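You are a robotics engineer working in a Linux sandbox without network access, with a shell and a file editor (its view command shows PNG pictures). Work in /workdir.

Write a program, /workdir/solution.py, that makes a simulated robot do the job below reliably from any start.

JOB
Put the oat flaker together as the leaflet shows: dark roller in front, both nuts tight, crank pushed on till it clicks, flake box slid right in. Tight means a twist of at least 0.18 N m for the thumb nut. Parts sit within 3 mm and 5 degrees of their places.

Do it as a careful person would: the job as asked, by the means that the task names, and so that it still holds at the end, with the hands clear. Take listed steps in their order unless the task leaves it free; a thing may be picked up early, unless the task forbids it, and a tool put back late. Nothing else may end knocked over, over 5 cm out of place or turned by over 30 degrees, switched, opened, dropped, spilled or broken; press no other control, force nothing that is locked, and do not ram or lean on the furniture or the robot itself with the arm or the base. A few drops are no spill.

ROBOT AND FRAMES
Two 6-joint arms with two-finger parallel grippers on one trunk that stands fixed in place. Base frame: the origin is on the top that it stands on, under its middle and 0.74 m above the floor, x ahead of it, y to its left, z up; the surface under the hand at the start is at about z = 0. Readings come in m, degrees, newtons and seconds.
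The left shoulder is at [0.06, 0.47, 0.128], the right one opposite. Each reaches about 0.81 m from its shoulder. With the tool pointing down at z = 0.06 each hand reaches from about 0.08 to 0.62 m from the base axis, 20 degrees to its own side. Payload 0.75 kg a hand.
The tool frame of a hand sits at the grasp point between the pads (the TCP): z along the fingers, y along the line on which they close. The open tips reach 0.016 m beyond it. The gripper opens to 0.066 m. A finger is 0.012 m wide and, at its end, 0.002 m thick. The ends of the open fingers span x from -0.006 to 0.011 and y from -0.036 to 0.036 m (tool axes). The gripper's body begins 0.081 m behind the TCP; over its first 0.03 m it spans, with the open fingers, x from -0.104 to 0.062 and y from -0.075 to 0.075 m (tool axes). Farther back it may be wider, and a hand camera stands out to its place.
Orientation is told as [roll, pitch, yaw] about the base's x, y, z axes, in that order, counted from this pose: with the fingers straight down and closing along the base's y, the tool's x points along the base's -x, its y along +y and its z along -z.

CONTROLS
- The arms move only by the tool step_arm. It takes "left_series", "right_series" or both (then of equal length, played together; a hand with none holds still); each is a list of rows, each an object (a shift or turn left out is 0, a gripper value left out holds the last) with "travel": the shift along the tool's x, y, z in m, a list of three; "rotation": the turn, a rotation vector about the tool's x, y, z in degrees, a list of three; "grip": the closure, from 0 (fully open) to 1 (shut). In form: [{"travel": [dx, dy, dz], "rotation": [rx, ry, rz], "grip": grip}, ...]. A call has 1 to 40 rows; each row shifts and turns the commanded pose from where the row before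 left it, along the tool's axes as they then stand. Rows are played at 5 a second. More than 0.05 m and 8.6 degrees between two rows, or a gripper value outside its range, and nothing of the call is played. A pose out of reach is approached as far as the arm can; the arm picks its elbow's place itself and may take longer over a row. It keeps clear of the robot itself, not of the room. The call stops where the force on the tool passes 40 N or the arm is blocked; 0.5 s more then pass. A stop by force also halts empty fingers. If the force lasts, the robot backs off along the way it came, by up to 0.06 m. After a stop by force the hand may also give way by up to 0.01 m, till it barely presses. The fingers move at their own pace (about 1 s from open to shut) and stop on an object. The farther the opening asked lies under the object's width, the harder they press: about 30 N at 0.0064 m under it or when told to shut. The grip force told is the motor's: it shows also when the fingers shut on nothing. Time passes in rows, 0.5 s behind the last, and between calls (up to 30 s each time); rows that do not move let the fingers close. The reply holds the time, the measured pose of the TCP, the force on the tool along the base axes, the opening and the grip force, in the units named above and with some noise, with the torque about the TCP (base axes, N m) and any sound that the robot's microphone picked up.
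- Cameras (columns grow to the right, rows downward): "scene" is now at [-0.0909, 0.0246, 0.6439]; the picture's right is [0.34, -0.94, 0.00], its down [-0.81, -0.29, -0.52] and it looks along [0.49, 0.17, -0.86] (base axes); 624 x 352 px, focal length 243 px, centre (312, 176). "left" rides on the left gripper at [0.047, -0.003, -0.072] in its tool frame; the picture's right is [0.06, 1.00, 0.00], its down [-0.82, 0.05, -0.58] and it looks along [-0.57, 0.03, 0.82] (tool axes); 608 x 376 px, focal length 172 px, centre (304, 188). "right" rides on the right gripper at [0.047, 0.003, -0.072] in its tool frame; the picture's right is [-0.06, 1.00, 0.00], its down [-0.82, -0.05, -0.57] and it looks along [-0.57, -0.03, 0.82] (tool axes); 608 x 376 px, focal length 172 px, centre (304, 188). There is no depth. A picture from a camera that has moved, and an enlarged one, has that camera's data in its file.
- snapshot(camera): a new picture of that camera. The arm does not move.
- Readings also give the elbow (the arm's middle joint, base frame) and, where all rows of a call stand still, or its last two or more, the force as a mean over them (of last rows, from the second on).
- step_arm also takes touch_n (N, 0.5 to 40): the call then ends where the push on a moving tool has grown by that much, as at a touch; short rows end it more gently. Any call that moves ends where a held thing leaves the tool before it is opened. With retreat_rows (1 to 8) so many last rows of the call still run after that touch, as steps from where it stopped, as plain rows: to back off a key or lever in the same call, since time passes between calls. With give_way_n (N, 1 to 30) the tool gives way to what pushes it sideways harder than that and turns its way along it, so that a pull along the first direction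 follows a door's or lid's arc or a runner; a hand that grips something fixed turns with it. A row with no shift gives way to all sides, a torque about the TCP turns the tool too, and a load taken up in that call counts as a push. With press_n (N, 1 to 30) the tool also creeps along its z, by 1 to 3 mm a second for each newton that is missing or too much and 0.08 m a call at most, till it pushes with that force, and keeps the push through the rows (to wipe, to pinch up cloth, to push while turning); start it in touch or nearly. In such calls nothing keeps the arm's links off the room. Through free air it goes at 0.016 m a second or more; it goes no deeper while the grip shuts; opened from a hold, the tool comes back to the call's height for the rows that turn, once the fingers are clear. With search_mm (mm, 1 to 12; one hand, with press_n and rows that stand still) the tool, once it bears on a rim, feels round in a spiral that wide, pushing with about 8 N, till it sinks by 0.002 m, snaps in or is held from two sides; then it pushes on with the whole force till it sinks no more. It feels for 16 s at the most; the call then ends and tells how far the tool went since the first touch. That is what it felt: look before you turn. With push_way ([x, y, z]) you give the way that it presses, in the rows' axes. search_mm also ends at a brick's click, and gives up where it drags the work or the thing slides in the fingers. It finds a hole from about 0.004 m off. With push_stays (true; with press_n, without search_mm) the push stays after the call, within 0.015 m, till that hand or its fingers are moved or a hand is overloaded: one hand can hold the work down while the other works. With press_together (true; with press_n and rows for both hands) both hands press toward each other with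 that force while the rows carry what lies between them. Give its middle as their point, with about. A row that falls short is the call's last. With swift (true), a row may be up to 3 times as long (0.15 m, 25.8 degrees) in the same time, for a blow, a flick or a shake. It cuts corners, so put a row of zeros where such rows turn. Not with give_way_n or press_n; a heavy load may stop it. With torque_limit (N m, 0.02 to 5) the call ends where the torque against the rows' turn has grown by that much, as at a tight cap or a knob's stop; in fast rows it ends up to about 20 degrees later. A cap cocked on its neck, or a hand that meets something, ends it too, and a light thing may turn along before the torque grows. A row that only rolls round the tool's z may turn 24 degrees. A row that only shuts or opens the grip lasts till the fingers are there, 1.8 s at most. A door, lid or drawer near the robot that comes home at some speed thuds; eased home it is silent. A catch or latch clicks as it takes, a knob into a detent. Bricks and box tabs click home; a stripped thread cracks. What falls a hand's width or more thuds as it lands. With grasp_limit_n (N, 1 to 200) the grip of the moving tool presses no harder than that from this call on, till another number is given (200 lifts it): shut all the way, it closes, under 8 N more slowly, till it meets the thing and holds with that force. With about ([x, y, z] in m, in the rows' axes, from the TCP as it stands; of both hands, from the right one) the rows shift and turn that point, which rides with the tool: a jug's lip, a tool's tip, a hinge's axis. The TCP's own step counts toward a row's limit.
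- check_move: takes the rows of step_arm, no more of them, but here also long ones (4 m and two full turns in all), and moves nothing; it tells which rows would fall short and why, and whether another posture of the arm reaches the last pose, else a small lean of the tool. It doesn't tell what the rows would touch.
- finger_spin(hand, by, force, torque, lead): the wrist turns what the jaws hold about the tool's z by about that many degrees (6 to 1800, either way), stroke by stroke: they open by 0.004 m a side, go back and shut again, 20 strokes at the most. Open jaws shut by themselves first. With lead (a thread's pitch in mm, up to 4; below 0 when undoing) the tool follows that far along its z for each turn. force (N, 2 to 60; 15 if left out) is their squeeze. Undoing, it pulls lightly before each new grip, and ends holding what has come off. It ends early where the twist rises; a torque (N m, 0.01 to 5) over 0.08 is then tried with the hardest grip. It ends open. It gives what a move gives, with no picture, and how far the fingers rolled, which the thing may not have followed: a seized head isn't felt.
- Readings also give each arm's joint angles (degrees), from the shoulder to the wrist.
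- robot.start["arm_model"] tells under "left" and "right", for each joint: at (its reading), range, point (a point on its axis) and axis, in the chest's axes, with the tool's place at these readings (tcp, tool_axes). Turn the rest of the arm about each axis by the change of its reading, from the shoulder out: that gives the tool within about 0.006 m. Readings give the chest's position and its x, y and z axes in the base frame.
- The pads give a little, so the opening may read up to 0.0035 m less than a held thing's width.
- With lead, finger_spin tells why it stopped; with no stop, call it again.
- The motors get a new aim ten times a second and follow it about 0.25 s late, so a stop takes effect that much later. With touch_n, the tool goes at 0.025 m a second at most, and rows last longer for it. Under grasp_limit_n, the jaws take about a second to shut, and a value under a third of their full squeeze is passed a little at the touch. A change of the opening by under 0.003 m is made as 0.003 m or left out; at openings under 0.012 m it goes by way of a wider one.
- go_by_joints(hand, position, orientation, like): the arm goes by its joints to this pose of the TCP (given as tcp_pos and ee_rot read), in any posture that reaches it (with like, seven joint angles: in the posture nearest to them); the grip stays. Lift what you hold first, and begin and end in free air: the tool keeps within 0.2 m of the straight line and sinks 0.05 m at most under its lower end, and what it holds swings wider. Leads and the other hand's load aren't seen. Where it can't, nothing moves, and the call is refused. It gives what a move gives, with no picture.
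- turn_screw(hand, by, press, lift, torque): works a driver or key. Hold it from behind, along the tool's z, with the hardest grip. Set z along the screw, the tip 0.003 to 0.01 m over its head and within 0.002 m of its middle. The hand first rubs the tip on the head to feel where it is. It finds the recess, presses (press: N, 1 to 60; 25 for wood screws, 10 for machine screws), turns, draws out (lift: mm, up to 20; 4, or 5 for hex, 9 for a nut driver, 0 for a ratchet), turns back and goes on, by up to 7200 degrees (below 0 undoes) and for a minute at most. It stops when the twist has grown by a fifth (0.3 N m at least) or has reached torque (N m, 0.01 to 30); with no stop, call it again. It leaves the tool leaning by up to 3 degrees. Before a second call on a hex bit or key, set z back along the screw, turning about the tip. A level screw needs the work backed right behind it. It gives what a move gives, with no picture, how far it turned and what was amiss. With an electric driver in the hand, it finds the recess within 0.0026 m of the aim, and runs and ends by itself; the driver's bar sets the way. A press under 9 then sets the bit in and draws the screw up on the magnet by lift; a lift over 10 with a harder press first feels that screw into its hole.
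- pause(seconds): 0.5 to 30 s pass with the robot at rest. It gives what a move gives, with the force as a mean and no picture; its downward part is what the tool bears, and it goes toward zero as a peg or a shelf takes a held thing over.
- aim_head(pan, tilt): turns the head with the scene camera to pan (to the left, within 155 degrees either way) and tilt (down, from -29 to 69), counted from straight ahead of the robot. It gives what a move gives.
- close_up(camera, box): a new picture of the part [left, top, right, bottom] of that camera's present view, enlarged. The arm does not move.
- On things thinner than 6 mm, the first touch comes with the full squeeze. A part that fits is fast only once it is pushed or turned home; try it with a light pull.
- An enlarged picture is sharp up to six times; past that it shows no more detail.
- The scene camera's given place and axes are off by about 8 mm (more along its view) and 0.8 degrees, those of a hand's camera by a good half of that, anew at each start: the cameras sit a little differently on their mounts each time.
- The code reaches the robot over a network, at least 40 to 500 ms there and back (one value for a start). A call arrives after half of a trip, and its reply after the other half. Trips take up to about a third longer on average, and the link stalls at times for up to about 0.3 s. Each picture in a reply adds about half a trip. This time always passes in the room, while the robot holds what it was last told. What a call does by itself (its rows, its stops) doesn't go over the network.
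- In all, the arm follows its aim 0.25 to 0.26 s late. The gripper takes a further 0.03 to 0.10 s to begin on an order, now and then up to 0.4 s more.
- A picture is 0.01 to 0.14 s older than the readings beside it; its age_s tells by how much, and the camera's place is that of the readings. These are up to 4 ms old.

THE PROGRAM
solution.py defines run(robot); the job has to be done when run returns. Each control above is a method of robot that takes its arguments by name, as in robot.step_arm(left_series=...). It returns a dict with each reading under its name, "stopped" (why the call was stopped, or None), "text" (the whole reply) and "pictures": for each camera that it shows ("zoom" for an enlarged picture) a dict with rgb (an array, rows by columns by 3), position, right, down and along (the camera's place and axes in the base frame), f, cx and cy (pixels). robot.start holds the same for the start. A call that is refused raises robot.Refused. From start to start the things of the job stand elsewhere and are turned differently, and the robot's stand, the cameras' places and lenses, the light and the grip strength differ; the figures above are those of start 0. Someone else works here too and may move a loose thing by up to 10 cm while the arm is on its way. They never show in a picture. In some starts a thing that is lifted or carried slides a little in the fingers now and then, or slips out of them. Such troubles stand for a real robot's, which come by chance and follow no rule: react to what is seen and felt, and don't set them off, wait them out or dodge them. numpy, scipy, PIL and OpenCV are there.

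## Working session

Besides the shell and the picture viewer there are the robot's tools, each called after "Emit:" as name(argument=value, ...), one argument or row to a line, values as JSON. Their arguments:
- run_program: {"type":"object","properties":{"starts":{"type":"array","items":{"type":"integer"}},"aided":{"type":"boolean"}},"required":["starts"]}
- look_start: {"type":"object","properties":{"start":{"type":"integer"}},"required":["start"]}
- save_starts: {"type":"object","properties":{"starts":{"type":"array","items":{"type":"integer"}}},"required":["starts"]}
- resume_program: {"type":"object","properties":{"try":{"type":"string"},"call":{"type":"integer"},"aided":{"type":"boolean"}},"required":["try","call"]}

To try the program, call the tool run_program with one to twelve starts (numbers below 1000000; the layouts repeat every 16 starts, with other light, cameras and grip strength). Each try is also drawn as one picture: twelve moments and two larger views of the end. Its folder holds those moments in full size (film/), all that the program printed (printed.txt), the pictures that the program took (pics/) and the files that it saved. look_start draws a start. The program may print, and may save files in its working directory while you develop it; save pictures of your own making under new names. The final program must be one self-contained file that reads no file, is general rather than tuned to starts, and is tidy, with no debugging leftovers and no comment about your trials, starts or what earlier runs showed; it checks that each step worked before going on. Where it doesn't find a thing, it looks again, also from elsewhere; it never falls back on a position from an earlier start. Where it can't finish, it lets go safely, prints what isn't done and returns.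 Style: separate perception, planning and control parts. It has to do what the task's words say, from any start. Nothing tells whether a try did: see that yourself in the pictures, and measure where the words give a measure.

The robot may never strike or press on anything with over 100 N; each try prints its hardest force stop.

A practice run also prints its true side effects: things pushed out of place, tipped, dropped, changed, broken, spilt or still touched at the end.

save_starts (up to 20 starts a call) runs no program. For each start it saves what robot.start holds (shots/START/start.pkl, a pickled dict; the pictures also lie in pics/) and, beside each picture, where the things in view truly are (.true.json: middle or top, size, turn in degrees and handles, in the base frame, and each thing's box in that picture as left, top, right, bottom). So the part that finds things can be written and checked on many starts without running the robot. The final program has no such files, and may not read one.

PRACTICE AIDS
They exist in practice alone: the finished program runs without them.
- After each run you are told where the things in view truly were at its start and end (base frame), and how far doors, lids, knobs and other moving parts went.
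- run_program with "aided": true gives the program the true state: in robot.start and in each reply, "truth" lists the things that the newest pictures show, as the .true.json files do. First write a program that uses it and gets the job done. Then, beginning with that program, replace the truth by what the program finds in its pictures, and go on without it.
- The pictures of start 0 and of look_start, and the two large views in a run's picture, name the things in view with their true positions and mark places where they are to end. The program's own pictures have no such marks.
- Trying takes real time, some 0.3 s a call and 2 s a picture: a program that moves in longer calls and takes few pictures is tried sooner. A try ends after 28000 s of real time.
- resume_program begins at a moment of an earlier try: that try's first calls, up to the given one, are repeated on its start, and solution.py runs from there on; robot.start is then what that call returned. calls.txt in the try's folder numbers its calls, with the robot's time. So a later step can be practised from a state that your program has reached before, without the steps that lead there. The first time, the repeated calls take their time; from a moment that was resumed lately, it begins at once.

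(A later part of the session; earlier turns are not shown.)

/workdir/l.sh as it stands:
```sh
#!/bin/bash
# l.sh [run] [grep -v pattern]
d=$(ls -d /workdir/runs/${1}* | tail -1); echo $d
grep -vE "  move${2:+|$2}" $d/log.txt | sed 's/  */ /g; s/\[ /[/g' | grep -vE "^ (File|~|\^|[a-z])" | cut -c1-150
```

```bash
cd /workdir && cat src/90_job.py
```

```text
# ======================================================================================
# Control: the steps of the leaflet
# ======================================================================================

ATTEMPTS, NUT_OPEN, WRIST_FRICTION = 6, 32, 0.05
SEATED = {DARK_ROLLER: spread([4, 4, 7], 5), PALE_ROLLER: spread([4, 4, 7], 5), KEEPER: spread([4.5, 2.2, 7], 4),
          HOPPER: spread(3, 2)}
IN_CHANNEL = spread([4, 1.5, 0.3], [0.3, 0.3, 1])


class Job(Bench):

    def __init__(self, robot):
        super().__init__(robot)
        self.setbacks = (Trouble, robot.Refused, np.linalg.LinAlgError)
        self.gazes = itertools.cycle([dict(pan=0, tilt=58), dict(pan=15, tilt=62), dict(pan=-15, tilt=54)])

    def begin(self):
        """Take the arms out of the head's view and find all that it can see."""
        for arm in self.arms:
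            arm.follow([arm.parking])
        self.robot.aim_head(**next(self.gazes))
        self.find_body()
        wide = self.picture(None)
        self.find_leaflet(wide)
        dark, pale = rollers = self.things["dark roller"], self.things["pale roller"]
        for thing in rollers:
            self.search(thing, None, wide)
        if dark.pose is not None and pale.pose is not None:
            middle = (dark.pose + pale.pose)[:3, 3] / 2
            self.things["roller rest"].pose = pose(middle * [1, 1, 0]) @ spin(Z, heading(pale.pose))
        for thing in self.loose():
            if thing not in rollers:
                self.search(thing, None, wide)

    def measure(self, arm, goal):
        """The twist from the pose goal to the pose that the held thing is seen to have."""
        self.check_hold(arm, self.sight(arm))
        if arm.held.shape is HOPPER:
            self.oversee(arm)
        return gap(goal, arm.tool() @ arm.hold)

    def enter(self, plan, fitting, depth, enough):
        """Line the held part up with its seat and start it in by depth mm, or at least by enough.

        The aim leads by what earlier attempts have missed by; where one was on the mark, the next probes beside it."""
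        arm, entry, runway = plan.arm, fitting.entry, fitting.runway

        def off(mm):
            return fitting.off(self.body.pose, plan.seat, entry + mm)

        def tool(mm, aside=0 * Z):
            return pose(aside) @ off(mm) @ inv(arm.hold)

        way = self.body.pose[:3, :3] @ fitting.way
        self.trying = (arm.held, arm, fitting.tools(self.body.pose, plan.seat, plan.grasp)[0])
        self.travel(arm, arm.posture(tool(runway + 2)))
        self.measure(arm, off(runway + 2))
        probes, lead = probing(way, 12), 0 * Z
        for _ in range(12):
            aside = probes[0] + lead
            for _ in range(3):
                arm.glide(tool(runway, aside), tool(5, aside))
                error = self.measure(arm, pose(aside) @ off(5))
                say("  hover", fmt(error))  # dev
                if norm(np.cross(error[:3], way)) < fitting.play * MM and norm(error[3:]) < 1.5 * DEG:
                    break
            arm.way_out = way
            if arm.held.shape is CRANK:
                arm.press(-way, 6)
            elif arm.held.shape is BOX:
                arm.straight(tool(-depth, aside), 0.008, free=False, touch_n=15)
            else:
                arm.glide(tool(14, aside), tool(-depth, aside), free=False)
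            error = self.measure(arm, off(0))[:3]
            say("  peck", 12 - len(probes), np.round(error / MM, 1), "aside", np.round(aside / MM, 1), arm.wrench)  # dev
            if error @ way < -enough * MM:
                return
            miss = error - way * (error @ way) - probes[0]
            lead = np.clip(lead - 0.6 * miss, -3 * MM, 3 * MM)
            if norm(miss) < 1.3 * fitting.play * MM:
                probes.pop(0)
        raise Trouble(f"the {arm.held.name} does not go in")

    def sits(self, thing, seats):
        body = inv(self.body.pose)
        return any(np.all(np.abs(gap(seat, body @ thing.pose)) < SEATED[thing.shape]) for seat in seats)

    def lower_in(self, thing, fitting):
        """Set a roller, a keeper or the hopper in its place."""
        body, square = self.body.pose, [seat for cost, seat in fitting.seats if cost == 0]
        if self.reclaim(thing, [fitting.off(body, seat, mm) for seat in square for mm in (0, fitting.entry / 2)]):
            rolled = [seat @ spin(Y, rotvec(inv(body @ seat) @ thing.pose)[1] / DEG * thing.rolls) for seat in square]
            thing.seated = self.sits(thing, rolled)
        if thing.seated:
            return
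        plan = self.fetch(thing, fitting)
        arm = plan.arm

        def off(mm):
            return fitting.off(body, plan.seat, mm)

        self.enter(plan, fitting, *((9, 3.6) if thing.shape is HOPPER else (22, 9)))
        for _ in range(3):
            arm.glide(off(fitting.release + 14) @ inv(arm.hold), off(fitting.release - 2) @ inv(arm.hold), free=False)
            error = self.measure(arm, off(fitting.release))
            say("  down", fmt(error), arm.wrench)  # dev
            if np.all(np.abs(error[:3]) < np.array([2, 1.3, 4]) * MM):
                break
        arm.release(plan.grasp.loose)
        thing.pose = off(0)
        arm.withdraw(max(35, fitting.entry - fitting.release + 10))
        thing.pose = self.examine(arm, thing, spread(2, 2))
        if not self.sits(thing, [plan.seat]):
            raise Trouble(f"the {thing.name} does not sit right")
        thing.pose, thing.seated = off(0), True

    def set_on_stud(self, thing, fitting):
        plan = self.fetch(thing, fitting)
        arm = plan.arm
        self.enter(plan, fitting, 6, 0.7)
        arm.send([arm.pushing(arm.aim, arm.tool()[:3, 3], -1.5 * Z)] * 3)
        say("  pressed on", fmt(gap(fitting.off(self.body.pose, plan.seat, 6), arm.tool() @ arm.hold)), arm.wrench)  # dev
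        arm.rest_at(arm.tool())
        arm.release(NUT_OPEN)
        thing.pose, thing.seated = fitting.off(self.body.pose, plan.seat, fitting.release), True
        dump(self, "s%d" % (20 + (thing.name[0] == "s")))  # dev
        return plan

    def return_to_nut(self, thing, fitting):
        plan = self.planner(thing, fitting).at_seat()
        thing.pose = fitting.off(self.body.pose, plan.seat, (inv(self.body.pose) @ thing.pose)[2, 3] / MM - NUT_SEAT)
        self.trying = (thing, plan.arm, thing.pose @ plan.grasp.tool)
        self.take_over(plan.arm)
        self.travel(plan.arm, plan.arm.posture(backed(thing.pose @ plan.grasp.tool, 30)), NUT_OPEN)
        return plan

    def screw_on(self, thing, fitting):
        places = [fitting.off(self.body.pose, fitting.seats[0][1], mm) for mm in (fitting.release, 0)]
        if self.reclaim(thing, places):
            thing.seated = norm(gap(places[0], thing.pose)[:2]) < 2.5 * MM
        plan = self.return_to_nut(thing, fitting) if thing.seated else self.set_on_stud(thing, fitting)
        arm, grasp, half = plan.arm, plan.grasp, fitting.stroke(plan.grasp)
        self.tighten(arm, thing, grasp, half, self.run_down(arm, thing, grasp, half))
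        arm.withdraw(45)

    def over_nut(self, arm, tool, angle):
        """The aim that keeps the fingers round the nut, with the tool turned by angle from the pose tool."""
        turn_now = rotvec(inv(tool) @ arm.tool())[2] / DEG
        error = arm.error(tool @ spin(Z, turn_now), apply(tool, np.array([PAD_X, 0, 10]) * MM))
        goal = arm.near(tool @ spin(Z, angle))
        if norm(error[:2]) > 5 * MM or not -5 * MM < error[2] < 3.5 * MM:
            say("  regain", fmt(error))  # dev
            arm.grip(NUT_OPEN + 2)
            arm.glide(backed(tool, 25), backed(tool, 2))
            arm.rest_at(tool)
            return goal
        lead = np.clip(arm.aim - arm.q + 0.15 * (goal - arm.q), -PLAY - 0.2 * DEG, PLAY + 0.2 * DEG)
        return np.r_[(arm.q + lead)[:5], goal[5]]

    def stroke(self, arm, start, opening, degrees):
        """Open the fingers, go to the aim start, shut them to the opening and turn."""
        rolls = np.linspace(arm.aim[5], start[5], 2 + int(abs(arm.aim[5] - start[5]) / (23.5 * DEG)))
        back = [arm.aim] + [np.r_[start[:5], roll] for roll in rolls] + [start]
        on = [arm.rolled(start, part * degrees) for part in (0, 0.5, 1, 1, 1)]
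        if arm.send(back + on, [NUT_OPEN] + [None] * (len(back) - 1) + [opening]):
            arm.grip(NUT_OPEN + 2)
        say("   stroke", "%.2f" % arm.twist(), "w %.1f" % arm.opening, fmt(gap(self._t @ spin(Z, self._s), arm.tool())))  # dev

    def run_down(self, arm, thing, grasp, half):
        """Turn a nut in light strokes till it drags; gives the twist with which a free stroke ends."""
        heights, twists, widths = [], [], []
        for count in range(int(15 * 180 / half)):
            if count % (12 if not heights or heights[-1] > 1.8 else 4) == 0:
                arm.grip(NUT_OPEN)
                heights.append(self.nut_height(arm, thing))
                if heights[-1] < 0.5 or 1.5 > heights[-1] > min(heights[:-1], default=np.inf) - 0.1:
                    break
            tool = thing.pose @ grasp.tool
            self._t, self._s = tool, half  # dev
            self.stroke(arm, self.over_nut(arm, tool, -half), 21, 2 * half)
            twists.append(arm.twist())
            widths.append(arm.opening)
            if heights[-1] < 1.5 and (twists[-1] > np.median(twists) + 0.09 or arm.opening > np.median(widths) + 0.6):
                break
        else:
            raise Trouble(f"the {thing.name} does not run down")
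        return np.median(twists) if len(twists) > 5 else 0.1

    def tighten(self, arm, thing, grasp, half, idle):
        """Turn a nut with the hardest grip till it resists enough.

        The twist that is read holds the wrist's friction, and the push of leaning pads, which grows along a stroke."""
        tool, firm = thing.pose @ grasp.tool, 0
        for _ in range(20):
            self._t, self._s = tool, -half  # dev
            self.stroke(arm, self.over_nut(arm, tool, -half), 0, 0)
            peak = 0
            for _ in range(int(2 * half / 3.5)):
                arm.send([arm.rolled(arm.aim, 3.5)] * 3)
                part = rotvec(inv(tool) @ arm.tool())[2] / DEG / half
                peak = max(peak, arm.twist() - WRIST_FRICTION - max(0, idle - WRIST_FRICTION) * (part + abs(part) / 2))
                say("   firm %.2f w %.1f part %.2f peak %.2f" % (arm.twist(), arm.opening, part, peak))  # dev
                if peak > 0.3:
                    break
            arm.send([arm.aim] * 3, [NUT_OPEN])
            say("   opened %.2f" % arm.twist())  # dev
            peak -= max(0, arm.twist() - 2 * WRIST_FRICTION)
            firm += 3 if peak > 0.27 else peak > 0.2
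            if firm >= 3 and self.nut_height(arm, thing) < 1.2:
                return
        raise Trouble(f"the {thing.name} does not get tight")

    def put_crank_on(self, thing):
        """Hang the crank on its shaft, let it swing down, and push it home."""
        fitting, body = crank_fitting(), self.body.pose
        hanging = [body @ crank_hanging(mm) for mm in (2, 8, 14)]
        self.reclaim(thing, hanging)
        if not thing.seated:
            plan = self.fetch(thing, fitting)
            for arm in self.arms:
                arm.clicked = False
            self.enter(plan, fitting, 19, 15)
            plan.arm.release(plan.grasp.loose)
            self.robot.pause(seconds=1.5)
            plan.arm.grip(plan.grasp.wide)
            thing.pose, thing.seated = hanging[0], True
            plan.arm.withdraw(45, body[:3, :3] @ [0, -0.17, 0.98])
            dump(self, "s45")  # dev
        if not any(arm.clicked for arm in self.arms):
            self.snap_on(thing, crank_pushing(), hanging)

    def snap_on(self, thing, fitting, hanging):
        """Push the crank with shut fingertips, harder and harder, till it clicks. Askew, it would only jam."""
        plan = self.planner(thing, fitting).at_seat()
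        arm, way = plan.arm, self.body.pose[:3, 1]

        def tool(mm):
            return fitting.off(self.body.pose, plan.seat, mm) @ plan.grasp.tool

        self.trying = (thing, arm, tool(fitting.release))
        self.take_over(arm)
        self.travel(arm, arm.posture(tool(35)), 0)
        seen = self.examine(arm, thing, spread([1, 3, 1], [4, 6, 4]), hanging[1:])
        if norm(apply(seen, HUB_BACK) - apply(hanging[0], HUB_BACK)) > 7.5 * MM:
            thing.pose, thing.seated = seen, False
            raise Mishap("the crank hangs askew on its shaft")
        hub = apply(self.body.pose @ plan.seat, HUB_BACK)
        for _ in range(3):
            arm.glide(tool(28), tool(12))
            self.sight(arm)
            error = arm.error(tool(12), hub)
            say("  at hub", fmt(error))  # dev
            if norm(np.cross(error[:3], way)) < 1.5 * MM:
                break
        arm.glide(tool(20), tool(-1), free=False)
        for force in range(3, 31, 3):
            aim = arm.pushing(arm.near(tool(-1)), hub, force * way)
            stop = arm.send(between(arm.linkage, [arm.aim, aim], 0.004, DEG) + [aim] * 2)
            error = arm.error(tool(0), hub)
            say("  push", force, fmt(error), arm.wrench)  # dev
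            if stop or arm.clicked or norm(np.cross(error[:3], way)) > 9 * MM:
                break
        arm.send(between(arm.linkage, [arm.aim, arm.near(tool(0))], 0.006, DEG))
        arm.straight(tool(35))
        if not arm.clicked:
            raise Trouble("the crank has not clicked")

    def start_box(self, thing):
        """Put the box's nose into its channel, set it down, and move it on hand over hand."""
        fitting = choose_box_fitting(self.arms, thing, self.body.pose, self.obstacles(thing))
        say("box fitting", CHANNEL - fitting.release, fitting.side)  # dev
        plan = self.fetch(thing, fitting)
        arm, body = plan.arm, self.body.pose
        self.enter(plan, fitting, 20, 8)
        held, down = (place(body, plan.seat, fitting.release) for place in (fitting.off, fitting.lying))
        arm.straight(held @ inv(arm.hold), 0.01, free=False)
        error = self.measure(arm, held)
        say("  in", fmt(error), arm.wrench)  # dev
        if norm(error[:3]) > 8 * MM:
            raise Trouble("the flake box sticks in its channel")
        arm.glide(held @ inv(arm.hold), pose(-MM * Z) @ down @ inv(arm.hold), free=False)
        arm.release(FULL_OPENING)
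        thing.pose, thing.seated = down, True
        for start, end in fitting.strokes(body, plan.seat, plan.grasp):
            self.sight(arm)
            arm.straight(start, 0.008)
            before = arm.tool()
            arm.grip(0)
            say("  regrip %.1f" % arm.opening, fmt(gap(start, arm.tool())), arm.wrench)  # dev
            arm.straight(end, 0.008, free=False, touch_n=20)
            say("  stroke", fmt(gap(end, arm.tool())), arm.wrench)  # dev
            arm.release(FULL_OPENING)
            short = (gap(inv(body) @ thing.pose, BOX_SEAT)[0] - gap(before, arm.tool())[:3] @ body[:3, 0]) / MM
            thing.pose = fitting.lying(body, plan.seat, short)
        arm.withdraw(45)
        thing.pose = self.examine(arm, thing, IN_CHANNEL)

    def push_box(self, thing):
        """Push the box on with the fingertips; gives by how many mm it is felt and seen to be still out."""
        body = self.body.pose
        fitting, plan = choose_box_push(self.arms, thing, body, self.obstacles(thing))
        arm, way = plan.arm, body[:3, 0]

        def tool(mm):
            return fitting.off(body, plan.seat, mm) @ plan.grasp.tool

        self.take_over(arm)
        say("PUSH", arm.side, "%.1f %.0f mm" % (plan.cost, fitting.entry))  # dev
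        ready = tool(fitting.entry + 9)
        self.travel(arm, arm.posture(fitting.approach(ready)), plan.grasp.loose)
        self.sight(arm)
        arm.glide(fitting.approach(ready), ready)
        self.sight(arm)
        if not arm.straight(tool(-2), 0.008, free=False, touch_n=20) and np.allclose(plan.seat, BOX_SEAT):
            say("  pushed", fmt(arm.error(tool(0), tool(0)[:3, 3])), arm.wrench)  # dev
            arm.send([arm.pushing(arm.near(tool(-2)), tool(0)[:3, 3], 4 * way)] * 4)
        say("  pushed home", fmt(arm.error(tool(0), tool(0)[:3, 3])), arm.wrench)  # dev
        short = max(gap(arm.tool(), tool(0))[:3] @ way / MM, 0)
        thing.pose = fitting.off(body, plan.seat, short)
        arm.follow(arm.line(arm.tool(), tool(short + 9)) + [arm.near(fitting.approach(tool(short + 9)))], 0.012)
        thing.pose = self.examine(arm, thing, IN_CHANNEL)
        return [gap(inv(body) @ T, BOX_SEAT)[0] / MM for T in (fitting.off(body, plan.seat, short), thing.pose)]

    def slide_box_in(self, thing):
        if self.reclaim(thing, [self.body.pose @ shift(-mm) @ BOX_SEAT for mm in range(130, -1, -13)]):
            thing.seated = True
        if not thing.seated:
            self.start_box(thing)
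        before = np.inf
        for _ in range(9):
            felt, seen = self.push_box(thing)
            if felt < 5 and (seen < 1 or seen < 8 and before - felt < 1):
                return
            before = felt
        raise Trouble("the flake box does not slide right in")

    def recover(self, arm):
        """Get the hand empty and clear of things."""
        if arm.held:
            arm.withdraw(45, arm.way_out)
            arm.way_out = Z
            self.put_down(arm, self.planner(arm.held, None).refuge(arm), min(arm.opening + 16, FULL_OPENING))
        if arm.opening > arm.asked + 1.5:
            arm.release(min(arm.opening + 8, FULL_OPENING))
        if self.router(arm).room(arm.q) < 0.02:
            arm.withdraw(50)

    def clear_hands(self):
        for arm, _ in itertools.product(self.arms, range(3)):
            with contextlib.suppress(*self.setbacks):
                self.recover(arm)

    def insist(self, step):
        """Do a step, and begin it anew where it goes wrong."""
        for left in range(ATTEMPTS - 1, -1, -1):
            try:
                self.trying = None
                if any(arm.held for arm in self.arms):
                    raise Mishap("a hand cannot set down what it holds")
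                return step()
            except self.setbacks as trouble:
                say("TROUBLE", repr(trouble))  # dev
                if self.trying and not isinstance(trouble, Mishap):
                    self.trying[0].failures.append(self.trying[1:])
                self.clear_hands()
                if not left:
                    raise

    def free_walls(self):
        keepers = [thing for thing in self.things.values() if thing.seated and thing.shape is KEEPER]
        taken = [(inv(self.body.pose) @ thing.pose)[1, 3] for thing in keepers]
        return [y for y in (WALL_Y, -WALL_Y) if all(y * other < 0 for other in taken)]

    def steps(self):
        """What is to be done, in the leaflet's order, by name."""
        things = self.things
        return {
            "finding the parts": self.begin,
            "dark roller": lambda: self.lower_in(things["dark roller"], roller_fitting(-SLOT_X, 8, (0,))),
            "pale roller": lambda: self.lower_in(things["pale roller"], roller_fitting(SLOT_X, 19, (0, 180))),
            "first keeper": lambda: self.lower_in(things["first keeper"], keeper_fitting(self.free_walls())),
            "second keeper": lambda: self.lower_in(things["second keeper"], keeper_fitting(self.free_walls())),
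            "hopper": lambda: self.lower_in(things["hopper"], hopper_fitting()),
            "first nut": lambda: self.screw_on(things["first nut"], NutFitting(-STUD_X)),
            "second nut": lambda: self.screw_on(things["second nut"], NutFitting(STUD_X)),
            "crank": lambda: self.put_crank_on(things["crank"]),
            "flake box": lambda: self.slide_box_in(things["flake box"]),
        }

    def stand_back(self):
        for arm in self.arms:
            with contextlib.suppress(*self.setbacks):
                if not arm.held:
                    self.park(arm)


def run(robot):
    job = Job(robot)
    steps = job.steps()
    try:
        for name, step in list(steps.items()):
            job.insist(step)
            del steps[name]
        print("The oat flaker is put together.")
    except job.setbacks as trouble:
        print(f"Stopped because {trouble}. Not done: {', '.join(steps)}.")
    job.stand_back()
```

Emit:
run_program(
  starts=[56,57,58,59],
)

```text
start 56: the program ran to its end; ended at 1147 s after 591 calls; force stops 1, the hardest at 49 N; side effects: none; picture: runs/049_start56/film.png
truly, at the start (base frame, m): dark drive roller middle [0.178, 0.282, 0.026], turned 173.0 degrees; pale roller middle [0.254, 0.281, 0.026], turned 173.0 degrees; bearing keeper middle [0.401, 0.173, 0.024], turned -179.0 degrees; bearing keeper middle [0.53, 0.025, 0.024], turned -119.0 degrees; hopper middle [0.48, -0.133, 0.028], turned -13.0 degrees; flake box middle [0.266, 0.456, 0.022], turned 121.0 degrees; thumb nut middle [0.231, -0.195, 0.007], turned -105.0 degrees; thumb nut middle [0.156, -0.234, 0.007], turned -45.0 degrees; crank middle [0.16, -0.089, 0.01], turned 27.0 degrees; roller rest middle [0.215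, 0.286, 0.006], turned -97.0 degrees; leaflet middle [0.57, 0.427, 0.133], turned -94.0 degrees
truly, at the end (base frame, m): dark drive roller middle [0.301, 0.044, 0.098], turned -180.0 degrees; hopper middle [0.319, 0.05, 0.18], turned -90.0 degrees; flake box middle [0.234, 0.05, 0.03], turned -91.0 degrees; thumb nut middle [0.244, 0.05, 0.164], turned -50.0 degrees; thumb nut middle [0.396, 0.05, 0.164], turned 110.0 degrees; crank middle [0.303, -0.042, 0.067], turned 0.0 degrees; roller rest middle [0.216, 0.286, 0.006], turned -97.0 degrees; leaflet middle [0.57, 0.427, 0.133], turned -94.0 degrees
on.py", line 1873, in travel
    raise Trouble(f"the {arm.side} arm was stopped on its way")
<run_path>.Trouble: the right arm was stopped on its way

start 57: the program ran to its end; ended at 1371 s after 714 calls; force stops 0; side effects: none; picture: runs/049_start57/film.png
truly, at the start (base frame, m): dark drive roller middle [0.216, 0.128, 0.026], turned -171.0 degrees; pale roller middle [0.289, 0.149, 0.026], turned -171.0 degrees; bearing keeper middle [0.296, -0.139, 0.024], turned 73.0 degrees; bearing keeper middle [0.383, 0.165, 0.024], turned 144.0 degrees; hopper middle [0.451, -0.207, 0.028], turned 84.0 degrees; flake box middle [0.335, 0.316, 0.022], turned 14.0 degrees; thumb nut middle [0.225, -0.212, 0.007], turned -105.0 degrees; thumb nut middle [0.286, -0.198, 0.007], turned -107.0 degrees; crank middle [0.092, -0.227, 0.01], turned 27.0 degrees; leaflet middle [0.535, 0.15, 0.133], turned -91.0 degrees; lid middle [0.62, -0.58, 0.167], turned -90.0 degrees; glass storage jar middle [0.62, -0.58, 0.082], turned -90.0 degrees
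truly, at the end (base frame, m): hopper middle [0.27, -0.049, 0.18], turned -90.0 degrees; flake box middle [0.243, -0.048, 0.03], turned -90.0 degrees; thumb nut middle [0.194, -0.05, 0.164], turned 52.0 degrees; thumb nut middle [0.346, -0.05, 0.164], turned -110.0 degrees; crank middle [0.252, -0.142, 0.067], turned 2.0 degrees; roller rest middle [0.251, 0.142, 0.006], turned -80.0 degrees; lid middle [0.62, -0.58, 0.167], turned -90.0 degrees; leaflet middle [0.535, 0.15, 0.133], turned -91.0 degrees; glass storage jar middle [0.62, -0.58, 0.082], turned -90.0 degrees

start 58: the program ran to its end; ended at 1268 s after 667 calls; force stops 0; side effects: none; picture: runs/049_start58/film.png
truly, at the start (base frame, m): dark drive roller middle [0.292, 0.155, 0.026], turned -157.0 degrees; pale roller middle [0.358, 0.193, 0.026], turned -157.0 degrees; bearing keeper middle [0.407, -0.143, 0.024], turned 49.0 degrees; bearing keeper middle [0.492, 0.123, 0.024], turned -10.0 degrees; hopper middle [0.216, -0.387, 0.028], turned -174.0 degrees; flake box middle [0.252, 0.354, 0.022], turned -126.0 degrees; thumb nut middle [0.375, -0.388, 0.007], turned -60.0 degrees; thumb nut middle [0.343, -0.302, 0.007], turned -81.0 degrees; crank middle [0.147, -0.125, 0.01], turned 36.0 degrees; lid middle [0.72, -0.58, 0.167], turned -90.0 degrees; roller rest middle [0.322, 0.177, 0.006], turned -67.0 degrees; glass storage jar middle [0.72, -0.58, 0.082], turned -90.0 degrees
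truly, at the end (base frame, m): dark drive roller middle [0.351, -0.056, 0.098], turned -180.0 degrees; pale roller middle [0.388, -0.05, 0.098], turned 0.0 degrees; bearing keeper middle [0.37, -0.09, 0.128], turned -91.0 degrees; hopper middle [0.37, -0.051, 0.18], turned -90.0 degrees; flake box middle [0.343, -0.051, 0.03], turned -90.0 degrees; thumb nut middle [0.446, -0.05, 0.164], turned -165.0 degrees; thumb nut middle [0.294, -0.05, 0.164], turned 50.0 degrees; crank middle [0.353, -0.142, 0.067], turned 0.0 degrees; roller rest middle [0.322, 0.177, 0.006], turned -67.0 degrees

start 59: the program ran to its end; ended at 1302 s after 607 calls; force stops 2, the hardest at 57 N; side effects: none; picture: runs/049_start59/film.png
truly, at the start (base frame, m): dark drive roller middle [0.126, 0.146, 0.026], turned -176.0 degrees; pale roller middle [0.202, 0.16, 0.026], turned -176.0 degrees; bearing keeper middle [0.499, 0.082, 0.024], turned -155.0 degrees; bearing keeper middle [0.407, 0.127, 0.024], turned 68.0 degrees; hopper middle [0.452, -0.218, 0.028], turned 21.0 degrees; flake box middle [0.375, 0.337, 0.022], turned 76.0 degrees; thumb nut middle [0.34, -0.212, 0.007], turned -100.0 degrees; thumb nut middle [0.23, -0.302, 0.007], turned 69.0 degrees; crank middle [0.205, -0.205, 0.01], turned -16.0 degrees; roller rest middle [0.162, 0.157, 0.006], turned -86.0 degrees; leaflet middle [0.65, 0.231, 0.133], turned -90.0 degrees
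truly, at the end (base frame, m): dark drive roller middle [0.301, -0.006, 0.098], turned -180.0 degrees; bearing keeper middle [0.321, -0.039, 0.128], turned -89.0 degrees; hopper middle [0.321, -0.001, 0.18], turned -90.0 degrees; flake box middle [0.293, -0.001, 0.03], turned -90.0 degrees; thumb nut middle [0.396, 0.0, 0.164], turned 165.0 degrees; thumb nut middle [0.244, 0.0, 0.164], turned -132.0 degrees; crank middle [0.301, -0.092, 0.067], turned 178.0 degrees; roller rest middle [0.164, 0.157, 0.006], turned -86.0 degrees; lid middle [0.67, -0.53, 0.167], turned -90.0 degrees
```

```bash
cd /workdir && cat src/80_bench.py
```

```text
# ======================================================================================
# Control: keeping track of what is where
# ======================================================================================

class Watch:
    """The cameras, and what they have told of the things and of the arms. A viewer is an arm, or None for the head."""

    def __init__(self, robot):
        self.robot = robot
        self.arms = [Arm(robot, side) for side in HANDS]
        self.things = make_things()
        self.body = self.things["body"]
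        self.head_fix, self.wide, self.trying = np.eye(4), None, None

    def obstacles(self, *without):
        held = [arm.held for arm in self.arms]
        feet = [apply(arm.gauge.foot, arm.linkage.shoulder) - arm.linkage.shoulder for arm in self.arms]
        things = [thing for thing in self.things.values() if thing not in without and thing not in held]
        return [(STAND, pose(np.mean(feet, axis=0)))] + [(t.shape, t.pose) for t in things if t.pose is not None]

    def screens(self, viewer, *without):
        """Everything that may hide something else from the viewer."""
        screens = [(shape, T, 5 * MM if shape is STAND else 0.5 * MM) for shape, T in self.obstacles(*without)]
        for arm in self.arms:
            screens.append((make_hand(round(arm.opening), arm is not viewer), arm.tool(), 1.5 * MM))
            if arm.held and arm.held not in without:
                screens.append((arm.held.shape, arm.tool() @ arm.hold, 2 * MM))
        return screens

    def picture(self, viewer, box=None):
        if viewer is not None:
            return viewer.picture(box)
        if box is None:
            picture = self.wide = Picture(self.robot.snapshot(camera="scene")["pictures"]["scene"])
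        else:
            picture = Picture(self.robot.close_up(camera="scene", box=box)["pictures"]["zoom"], tint=self.wide.tint)
        picture.camera = self.head_fix @ picture.camera
        return picture

    def closer(self, viewer, wide, point, radius):
        """An enlarged picture of a ball round the point in the viewer's wide picture."""
        size = np.array([wide.width, wide.height])
        half = size * np.clip(radius / wide.pixel_size(point) / wide.height, 1 / 12, 1 / 2)
        middle = np.clip(wide.project(point), half, size - half)
        return self.picture(viewer, [int(edge) for edge in np.r_[middle - half, middle + half]])

    # ---------------------------------------------------------------- finding things

    def find_body(self):
        """Find the body, and correct the head camera's pose by it."""
        self.head_fix, self.body.pose = np.eye(4), None
        wide, screens = self.picture(None), self.screens(None)
        seed = broadest_patch(wide, "wood", 0.07, 0.12, screens)
        picture = self.closer(None, wide, seed, 0.19)
        doubt = spread(25, 4) * [1, 1, 0.5, 0.25, 0.25, 1]
        fit = fit_standing(picture, BODY, seed, pose(seed * [1, 1, 0]), doubt, screens)
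        if fit.support < 0.75:
            raise Trouble("the body is not to be seen")
        picture = self.closer(None, wide, apply(fit.pose, BODY.middle), 0.13)
        fit = fit_shape([picture], BODY, fit.pose, spread(5, 1), screens, (3, 2, 1.5, 1, 1))
        self.head_fix = levelling(wide.camera, fit.pose)
        self.body.pose, self.body.seated = self.head_fix @ fit.pose, True
        say("body", where(self.body.pose), "%.2f" % fit.support)  # dev

    def find_leaflet(self, wide):
        leaflet, screens = self.things["leaflet"], self.screens(None)
        seed = broadest_patch(wide, "white", leaflet.mark[2], 0.25, screens)
        fit = fit_standing(wide, LEAFLET, seed, pose(seed - leaflet.mark), spread(20, 5) * FLAT, screens)
        say("leaflet", where(fit.pose), "%.2f" % fit.support)  # dev
        if fit.support > 0.4:
            leaflet.pose = fit.pose

    def rests(self, thing, place):
        """The ways in which the thing may lie at the place; a roller lies higher on its rest than on the table."""
        board = self.things["roller rest"].pose
        if not thing.rolls:
            return thing.rests + (thing.falls if thing.clues else [])
        above = board is None or REST.distance(apply(inv(board), [place * [1, 1, 0]]))[0] < 0
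        return thing.rests[:1] if above else thing.rests[1:]

    def search(self, thing, viewer, wide):
        """Look for a loose thing in the viewer's wide picture; gives whether it was found."""
        screens, results = self.screens(viewer, thing), [(0, None)]
        for seed in seeds(wide, thing, screens):
            picture = self.closer(viewer, wide, seed, 0.75 * thing.reach())
            for rest in self.rests(thing, seed):
                results.append(recognise(picture, thing, rest, seed, screens))
                if results[-1][0] > CONVINCING + 0.3 and not thing.clues:
                    break
            if max(score for score, _ in results) > CONVINCING + 0.1:
                break
        score, T = max(results, key=lambda result: result[0])
        say("search", thing.name, np.round([r[0] for r in results[1:]], 2), None if T is None else where(T))  # dev
        thing.pose = T if score > CONVINCING else None
        return thing.pose is not None

    def loose(self):
        """The things that should be lying on the table."""
        held = [arm.held for arm in self.arms]
        return [thing for thing in self.things.values() if not (thing.seated or thing.fixture or thing in held)]

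    def refresh(self):
        """Look with the head for whatever is no longer where it was."""
        wide, gone = self.picture(None), []
        for thing in self.loose():
            if thing.pose is not None and not still_there(wide, thing, self.screens(None, thing)):
                say("gone", thing.name)  # dev
                gone.append((thing, thing.pose))
                thing.pose = None
        for thing, before in gone:
            if not self.search(thing, None, wide):
                thing.pose = before

    # ---------------------------------------------------------------- measuring

    def sight(self, arm):
        """Take a picture with the hand's camera and set the arm's gauge by the body and the hopper on it."""
        picture, hopper = arm.picture(), self.things["hopper"]
        for anchor, play in [(self.body, spread(0.05, 0.02))] + [(hopper, spread(0.5, 0.2))] * hopper.seated:
            shape, T, screens = anchor.shape, anchor.pose, self.screens(arm, anchor)
            doubt = arm.gauge.doubt(arm.q, T[:3, 3])
            fit = track(picture, shape, T, doubt, screens)
            if fit.support < 0.8 and fit.count > 100 and np.trace(doubt[3:, 3:]) > DEG ** 2:
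                fit = catch(picture, shape, T, screens)
            good = fit.support > 0.75 and fit.count > 40
            say("  sight", anchor.name, fmt(carry(T[:3, 3], arm.tool()[:3, 3]) @ gap(fit.pose, T)), "%.2f %d" % (fit.support, fit.count), "" if good else "BAD", level=1)  # dev
            if good:
                arm.gauge.learn(arm.q, T[:3, 3], gap(fit.pose, T), fit.covariance() + np.diag(play ** 2))
                picture.camera = arm.tool() @ arm.mount
            keep(picture, [(shape, T)], screens, again=True)  # dev
        return picture

    def oversee(self, arm):
        """Set the arm's gauge by where the head camera sees the thing that it holds."""
        shape, T, screens = arm.held.shape, arm.tool() @ arm.hold, self.screens(None, arm.held)
        picture = self.closer(None, self.wide, apply(T, shape.middle), shape.radius)
        fit = track(picture, shape, T, arm.gauge.doubt(arm.q, T[:3, 3]), screens)
        say("  oversee", fmt(gap(T, fit.pose)), "%.2f %d" % (fit.support, fit.count))  # dev
        keep(picture, [(shape, fit.pose), (BODY, self.body.pose)], screens + [(shape, fit.pose, 0)])  # dev
        if fit.support > 0.7 and fit.count > 100:
            arm.gauge.learn(arm.q, T[:3, 3], gap(T, fit.pose), fit.covariance())

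    def fits(self, arm, picture, thing, guess, doubts):
        """Fits of a thing in the hand's picture, one for each covariance in doubts; a nut takes an enlarged picture."""
        screens = self.screens(arm, thing)
        fits = [track(picture, thing.shape, guess, doubt, screens) for doubt in doubts]
        if thing.shape is NUT:
            start = max(fits, key=lambda fit: fit.support).pose
            picture = self.closer(arm, picture, apply(start, NUT.middle), 1.4 * NUT.radius)
            fits = [track_nut(picture, guess, doubt, screens, start) for doubt in doubts]
        keep(picture, [(thing.shape, max(fits, key=lambda fit: fit.support).pose)], screens, again=True)  # dev
        return fits

    def spot(self, arm, thing):
        """Set a lying thing's pose by the hand's picture of it."""
        picture, screens, place = arm.picture(), self.screens(arm, thing), thing.pose[:3, 3]
        play = np.diag((ON_TABLE + spread([0, 0, 2], 0) * thing.rolls) ** 2)
        fit, = self.fits(arm, picture, thing, thing.pose, [arm.gauge.doubt(arm.q, place) + play / 4])
        score = fit.support * colour_match(picture, thing.shape, fit.pose, screens)[0]
        say("  spot", thing.name, fmt(gap(thing.pose, fit.pose)), "%.2f %.2f %d" % (score, fit.support, fit.count), level=1)  # dev
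        if score < (0.1 if fit.support > 0.85 else CONVINCING):
            thing.lose(place)
            raise Mishap(f"the {thing.name} is no longer where it was")
        before = arm.tool()
        arm.gauge.learn(arm.q, place, gap(fit.pose, thing.pose), fit.covariance() + play)
        thing.pose = arm.tool() @ inv(before) @ fit.pose

    def check_hold(self, arm, picture):
        """Set where the held thing sits in the fingers: close to where it was taken, unless it has plainly slid."""
        thing, tool = arm.held, arm.tool()
        taken = tool @ arm.taken
        rate = carry(tool[:3, 3], taken[:3, 3]) @ turned(tool)
        doubts = [rate @ np.diag((size * [1, 0.4, 1, 0.6, 1, 0.6]) ** 2) @ rate.T for size in (spread(1, 1), spread(3, 3))]
        fit, slid = self.fits(arm, picture, thing, taken, doubts)
        say("  hold", thing.name, *["%s %.2f" % (fmt(np.linalg.solve(rate, gap(taken, f.pose))), f.support) for f in (fit, slid)], "%d w %.1f" % (fit.count, arm.opening), level=1)  # dev
        if slid.support > fit.support + 0.08:
            fit = slid
        if fit.support < 0.4:
            raise Trouble(f"the {thing.name} is not where it was in the fingers")
        arm.hold = inv(tool) @ fit.pose
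        if np.any(np.abs(np.linalg.solve(rate, gap(taken, fit.pose))) > spread(1.5, 2)):
            arm.taken = arm.hold

    def best_fit(self, arm, thing, places, doubt):
        """The best fit for a part on the body near one of the places, and how well its colours agree."""
        picture, screens = self.sight(arm), self.screens(arm, thing)
        fits = [self.fits(arm, picture, thing, T, [np.diag(doubt ** 2)])[0] for T in places]
        rated = [(fit, colour_match(picture, thing.shape, fit.pose, screens)[0]) for fit in fits]
        return max(rated, key=lambda pair: pair[0].support * pair[1])

    def examine(self, arm, thing, doubt, others=()):
        """The pose in which a part on the body is seen, near the one that it should have or one of the others."""
        fit, agreement = self.best_fit(arm, thing, [thing.pose, *others], doubt)
        say("examine", thing.name, fmt(gap(thing.pose, fit.pose)), "%.2f %d col %.2f" % (fit.support, fit.count, agreement))  # dev
        if fit.support < 0.45 or agreement < 0.2:
            thing.lose(thing.pose[:3, 3])
            raise Trouble(f"the {thing.name} is not where it was put")
        return fit.pose

    def nut_height(self, arm, thing):
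        """How many mm a nut on its stud is above its seat."""
        doubt = np.diag((spread(0.3, 0.7) * [1, 1, 10, 1, 1, 1]) ** 2)
        fit, = self.fits(arm, self.sight(arm), thing, thing.pose, [doubt])
        error = gap(thing.pose, fit.pose)
        say("  nut", fmt(error), "%.2f %d" % (fit.support, fit.count), "h %.2f" % ((inv(self.body.pose) @ fit.pose)[2, 3] / MM - NUT_SEAT))  # dev
        if fit.support < 0.4 or norm(error[:2]) > 3 * MM:
            thing.lose(thing.pose[:3, 3])
            raise Trouble(f"the {thing.name} is not on its stud")
        thing.pose = pose(error[2] * Z) @ thing.pose
        return (inv(self.body.pose) @ thing.pose)[2, 3] / MM - NUT_SEAT


# ======================================================================================
# Control: moving the arms and the things about
# ======================================================================================

class Bench(Watch):

    def router(self, arm, opening=0):
        others = [hand_at(other.tool(), other.opening) for other in self.arms if other is not arm]
        return Router(arm.gauge, max(arm.opening, opening), arm.load(), self.obstacles() + others)

    def planner(self, thing, fitting):
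        return Planner(self.arms, thing, fitting, self.body.pose, self.obstacles(thing))

    def travel(self, arm, goal, opening=None):
        """Take the arm through the air to the posture goal."""
        postures, tightness = self.router(arm, opening or 0).way(arm.q, goal)
        say("   way", len(postures), "tight %.2f" % tightness) if tightness > 0.2 else None  # dev
        if arm.follow(postures[1:], 0.035 - 0.025 * tightness, opening):
            raise Trouble(f"the {arm.side} arm was stopped on its way")

    def park(self, arm):
        if norm(arm.q - arm.parking) > 8 * DEG:
            self.travel(arm, arm.parking)

    def take_over(self, arm):
        """Make room for this arm, and let its gauge learn it from a few views of the body if it has not yet."""
        for other in self.arms:
            if other is not arm:
                self.park(other)
        if not arm.calibrated:
            for view in ((0, 35, 200), (-60, 10, 150), (60, 10, 150)):
                if self.face(arm, apply(self.body.pose, [0, 0, 0.11]), *view):
                    self.sight(arm)
            arm.calibrated = True

    def face(self, arm, point, yaw, lean, distance):
        """Point the hand at the point, leaning more where it has to; gives whether it could."""
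        away, router = arm.linkage.shoulder - point, self.router(arm, FULL_OPENING)
        for more in range(0, 50, 5):
            frame = pose(point) @ spin(Z, np.arctan2(away[1], away[0]) / DEG) @ spin(Y, lean + more)
            q = arm.gauge.joints(frame @ spin(Z, yaw) @ spin(X, 180) @ shift(z=-distance))
            if q is not None and arm.linkage.slack(q) > 3 and router.room(q) > 0.035:
                self.travel(arm, q, FULL_OPENING)
                return True
        return False

    def nearest_arm(self, point):
        return min(self.arms, key=lambda arm: norm(point - arm.linkage.shoulder))

    def look_round(self, point, distance):
        """Look for all that is missing with the hand that is nearest to the point."""
        arm = self.nearest_arm(point)
        self.take_over(arm)
        if self.face(arm, point, 0, 0, distance):
            wide = self.sight(arm)
            for thing in self.loose():
                if thing.pose is None:
                    self.search(thing, arm, wide)

    def locate(self, thing):
        """Find a thing with the head, or else with the hands, first near where it was last and behind the body."""
        for arm in self.arms:
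            self.park(arm)
        self.search(thing, None, self.picture(None))
        hidden = [apply(self.body.pose, [0.17, y, 0]) for y in (0.07, -0.07)]
        grid = [np.array([x, y, 0]) for x in (0.14, 0.36, 0.55) for y in (0.14, -0.14, 0.38, -0.38)]
        for point in thing.clues + hidden + grid:
            if thing.pose is None:
                self.look_round(point, 230)
        if thing.pose is None:
            thing.lose(hidden[0])
            raise Mishap(f"the {thing.name} is nowhere to be seen")
        if thing.clues and thing.falls:
            rough, thing.pose = thing.pose, None
            self.look_round(apply(rough, thing.shape.middle), 75)
            thing.pose = rough if thing.pose is None else thing.pose

    def reclaim(self, thing, places):
        """Look for a part that was lost by the body at these places on it; gives whether it is there."""
        point = apply(places[0], thing.shape.middle)
        if thing.pose is not None or not thing.clues or norm((thing.clues[0] - point)[:2]) > 0.16:
            return False
        arm = self.nearest_arm(point)
        self.take_over(arm)
        if self.face(arm, point, 0, 10, 110):
            fit, agreement = self.best_fit(arm, thing, places, spread(4, 3))
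            say("reclaim", thing.name, fmt(gap(places[0], fit.pose)), "%.2f %d col %.2f" % (fit.support, fit.count, agreement))  # dev
            if fit.support > 0.65 and agreement > 0.3:
                thing.pose = fit.pose
        return thing.pose is not None

    def pick(self, thing, plan, way_out):
        """Take the thing as planned and lift it; from the body, draw it off along way_out."""
        arm, grasp, aloft = plan.arm, plan.grasp, thing.aloft()
        thing.pose = thing.pose @ plan.twin

        def target():
            return thing.pose @ plan.tilt @ grasp.tool

        look = functools.partial(self.sight, arm) if aloft else functools.partial(self.spot, arm, thing)
        self.trying = (thing, arm, target())
        self.travel(arm, arm.posture(backed(target(), 55)), grasp.wide)
        look()
        arm.glide(backed(target(), 55), backed(target(), 30))
        look()
        if aloft:
            thing.pose = self.examine(arm, thing, spread(2, 3))
        tolerance = spread([1.2, 1.2, 1.8], [2, 2, 1.2])
        for patience in (1, 1.3, 1.8, 2.5):
            arm.glide(backed(target(), 30), target())
            look()
            error = arm.error(target(), apply(target(), np.array([PAD_X, 0, 10]) * MM))
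            say("  at grasp", fmt(error), level=1)  # dev
            if np.all(np.abs(error) < tolerance * patience):
                break
        else:
            raise Trouble(f"the fingers do not get round the {thing.name}")
        planned = inv(grasp.tool)
        hold = inv(arm.tool()) @ target() @ planned
        arm.grip(0)
        say("  closed %.1f of %.1f" % (arm.opening, grasp.width))  # dev
        if not -5 < arm.opening - grasp.width < 3:
            arm.grip(grasp.wide)
            raise Trouble(f"the fingers missed the {thing.name}")
        arm.held = thing
        arm.hold = arm.taken = nudge(planned, gap(planned, hold) * [1, 0, 1, 0, 1, 0])
        arm.withdraw(45, way_out if aloft else Z)
        self.check_hold(arm, arm.picture())

    def put_down(self, arm, spot, opening):
        """Set the held thing down at the pose spot."""
        thing = arm.held
        self.trying = (thing, arm, spot @ inv(arm.hold))
        self.travel(arm, arm.posture(pose(0.035 * Z) @ spot @ inv(arm.hold)))
        with contextlib.suppress(Trouble):
            self.check_hold(arm, self.sight(arm))
        arm.glide(*(pose(height * Z) @ spot @ inv(arm.hold) for height in (0.035, -0.003)), free=False)
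        say("  put down", fmt(gap(spot, arm.tool() @ arm.hold)), arm.wrench)  # dev
        thing.pose = nudge(spot, gap(spot, arm.tool() @ arm.hold) * [1, 1, 0, 0, 0, 1])
        arm.release(opening)
        arm.withdraw(55)
        self.spot(arm, thing)

    def fetch(self, thing, fitting):
        """Get the thing into the hand that is to put it in."""
        self.refresh()
        if thing.pose is None:
            self.locate(thing)
        for _ in range(4):
            plan = self.planner(thing, fitting).plan()
            say("PLAN", thing.name, plan.arm.side, "%.1f" % plan.cost, "direct" if plan.spot is None else where(plan.spot), "lean %.0f tilt %.0f" % (np.arccos(-plan.grasp.tool[2, 2]) / DEG, norm(rotvec(plan.tilt)) / DEG))  # dev
            self.take_over(plan.arm)
            self.pick(thing, plan, self.body.pose[:3, :3] @ fitting.way)
            if plan.spot is None:
                return plan
            self.put_down(plan.arm, plan.spot, plan.grasp.wide)
        raise Trouble(f"the {thing.name} cannot be brought into the right hand")
```

```bash
cd /workdir && cat ls.sh && for s in 56 57 58 59; do echo == $s; grep -E "TROUBLE|CHECKPOINT|!!" runs/049_start$s/log.txt | cut -c1-200 | tail -40; done
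```

```text
#!/bin/bash
# short log
/workdir/l.sh $1 "hold|spot|sight|stroke|firm|opened| nut \[|hover|at grasp|closed|push [0-9]|oversee|CHECKPOINT|put down|pressed|touched|at hub|regrip|the commanded pose now lies${2:+|$2}"
== 56
17   7 CHECKPOINT s0 call 17
46  54 CHECKPOINT s1 call 46
71  91 CHECKPOINT s2 call 71
92 125 CHECKPOINT s3 call 92
115 156 CHECKPOINT s4 call 115
168 244 CHECKPOINT s5 call 168
201 289 CHECKPOINT s20 call 201
336 588 CHECKPOINT s6 call 336
340 595 TROUBLE Mishap('the second nut is no longer where it was')
403 683 CHECKPOINT s21 call 403
496 918 CHECKPOINT s7 call 496
517 955    !! step_arm stopped in row 3 (right hand): the force on the tool changed by as much as was asked; the commanded pose now lies on the row's line, as far along as the tool got
522 962 CHECKPOINT s45 call 522
534 986    !! step_arm heard: snap
536 989 CHECKPOINT s8 call 536
576 1103    !! step_arm stopped in row 21 (right hand): the force on the tool passed its limit at 49 N (the readings are from after the stop); the commanded pose is now the measured one
576 1103 TROUBLE Trouble('the right arm was stopped on its way')
579 1113    !! step_arm right hand out of reach, approached as far as the arm can: row 8 (row 8: the arm would meet the robot's body; short by 0.021 m and 2.0 degrees)
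579 1113 TROUBLE Trouble('the right arm was stopped on its way')
583 1123    !! step_arm right hand out of reach, approached as far as the arm can: row 4 (row 4: the arm would meet the robot's body; short by 0.034 m and 1.0 degrees) / the right forearm leant on som
583 1123 TROUBLE Trouble('the right arm was stopped on its way')
584 1125    !! step_arm the right forearm leant on something, up to 6 N
586 1132    !! step_arm right hand out of reach, approached as far as the arm can: row 2 (row 2: the arm would meet the robot's body; short by 0.025 m and 0.0 degrees) / the right forearm leant on som
586 1132 TROUBLE Trouble('the right arm was stopped on its way')
587 1133    !! step_arm the right forearm leant on something, up to 5 N
588 1138    !! step_arm right hand out of reach, approached as far as the arm can: row 2 (row 2: the arm would meet the robot's body; short by 0.008 m and 0.0 degrees) / the right forearm leant on som
588 1138 TROUBLE Trouble('the right arm was stopped on its way')
589 1140    !! step_arm the right forearm leant on something, up to 7 N
590 1145    !! step_arm right hand out of reach, approached as far as the arm can: row 2 (row 2: the arm would meet the robot's body; short by 0.017 m and 0.0 degrees) / the right forearm leant on som
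590 1145 TROUBLE Trouble('the right arm was stopped on its way')
591 1146    !! step_arm the right forearm leant on something, up to 7 N
== 57
18   7 CHECKPOINT s0 call 18
75 112 CHECKPOINT s1 call 75
105 164 CHECKPOINT s2 call 105
128 202 CHECKPOINT s3 call 128
170 280 CHECKPOINT s4 call 170
197 320 CHECKPOINT s5 call 197
238 381 CHECKPOINT s20 call 238
401 704 CHECKPOINT s6 call 401
412 725 TROUBLE Mishap('the second nut is no longer where it was')
455 794 CHECKPOINT s21 call 455
614 1115 CHECKPOINT s7 call 614
630 1148    !! step_arm stopped in row 3 (right hand): the force on the tool changed by as much as was asked; the commanded pose now lies on the row's line, as far along as the tool got
635 1155 CHECKPOINT s45 call 635
648 1179    !! step_arm heard: snap
650 1182 CHECKPOINT s8 call 650
713 1364 CHECKPOINT s9 call 713
== 58
16   7 CHECKPOINT s0 call 16
65  88 CHECKPOINT s1 call 65
107 158 CHECKPOINT s2 call 107
133 200 CHECKPOINT s3 call 133
184 285 CHECKPOINT s4 call 184
190 293    !! step_arm right hand out of reach, approached as far as the arm can: row 3 (row 3: the arm would meet the robot's body; short by 0.004 m and 0.0 degrees)
192 295    !! step_arm right hand out of reach, approached as far as the arm can: row 4 (row 4: the arm would meet the robot's body; short by 0.007 m and 0.0 degrees)
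194 297    !! step_arm right hand out of reach, approached as far as the arm can: row 4 (row 4: the arm would meet the robot's body; short by 0.007 m and 0.0 degrees)
196 298    !! step_arm right hand out of reach, approached as far as the arm can: row 3 (row 3: the arm would meet the robot's body; short by 0.004 m and 1.0 degrees)
197 298 TROUBLE Trouble('the fingers do not get round the hopper')
229 337 CHECKPOINT s5 call 229
241 355    !! step_arm stopped in row 4 (right hand): the held thing left the tool; the commanded pose is now the measured one
241 355 TROUBLE Mishap('the first nut slipped out of the fingers')
321 482 CHECKPOINT s20 call 321
407 721 CHECKPOINT s6 call 407
436 757 CHECKPOINT s21 call 436
576 1075 CHECKPOINT s7 call 576
596 1114    !! step_arm stopped in row 3 (right hand): the force on the tool changed by as much as was asked; the commanded pose now lies on the row's line, as far along as the tool got
601 1121 CHECKPOINT s45 call 601
614 1144    !! step_arm heard: snap
616 1146 CHECKPOINT s8 call 616
666 1261 CHECKPOINT s9 call 666
== 59
16   8 CHECKPOINT s0 call 16
47  64 CHECKPOINT s1 call 47
70 106 CHECKPOINT s2 call 70
98 154 CHECKPOINT s3 call 98
121 201 CHECKPOINT s4 call 121
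159 263 CHECKPOINT s5 call 159
188 311 CHECKPOINT s20 call 188
290 563 CHECKPOINT s6 call 290
303 582 TROUBLE Mishap('the second nut is no longer where it was')
339 629 CHECKPOINT s21 call 339
480 973 CHECKPOINT s7 call 480
500 1012    !! step_arm stopped in row 3 (right hand): the force on the tool changed by as much as was asked; the commanded pose now lies on the row's line, as far along as the tool got
505 1019 CHECKPOINT s45 call 505
515 1040    !! step_arm heard: snap
517 1043 CHECKPOINT s8 call 517
577 1234    !! step_arm stopped in row 21 (right hand): the force on the tool passed its limit at 57 N (the readings are from after the stop); the commanded pose is now the measured one
577 1234 TROUBLE Trouble('the right arm was stopped on its way')
581 1253    !! step_arm stopped in row 21 (left hand): the force on the tool passed its limit at 48 N (the readings are from after the stop); the commanded pose is now the measured one
581 1253 TROUBLE Trouble('the left arm was stopped on its way')
606 1295 CHECKPOINT s9 call 606
```

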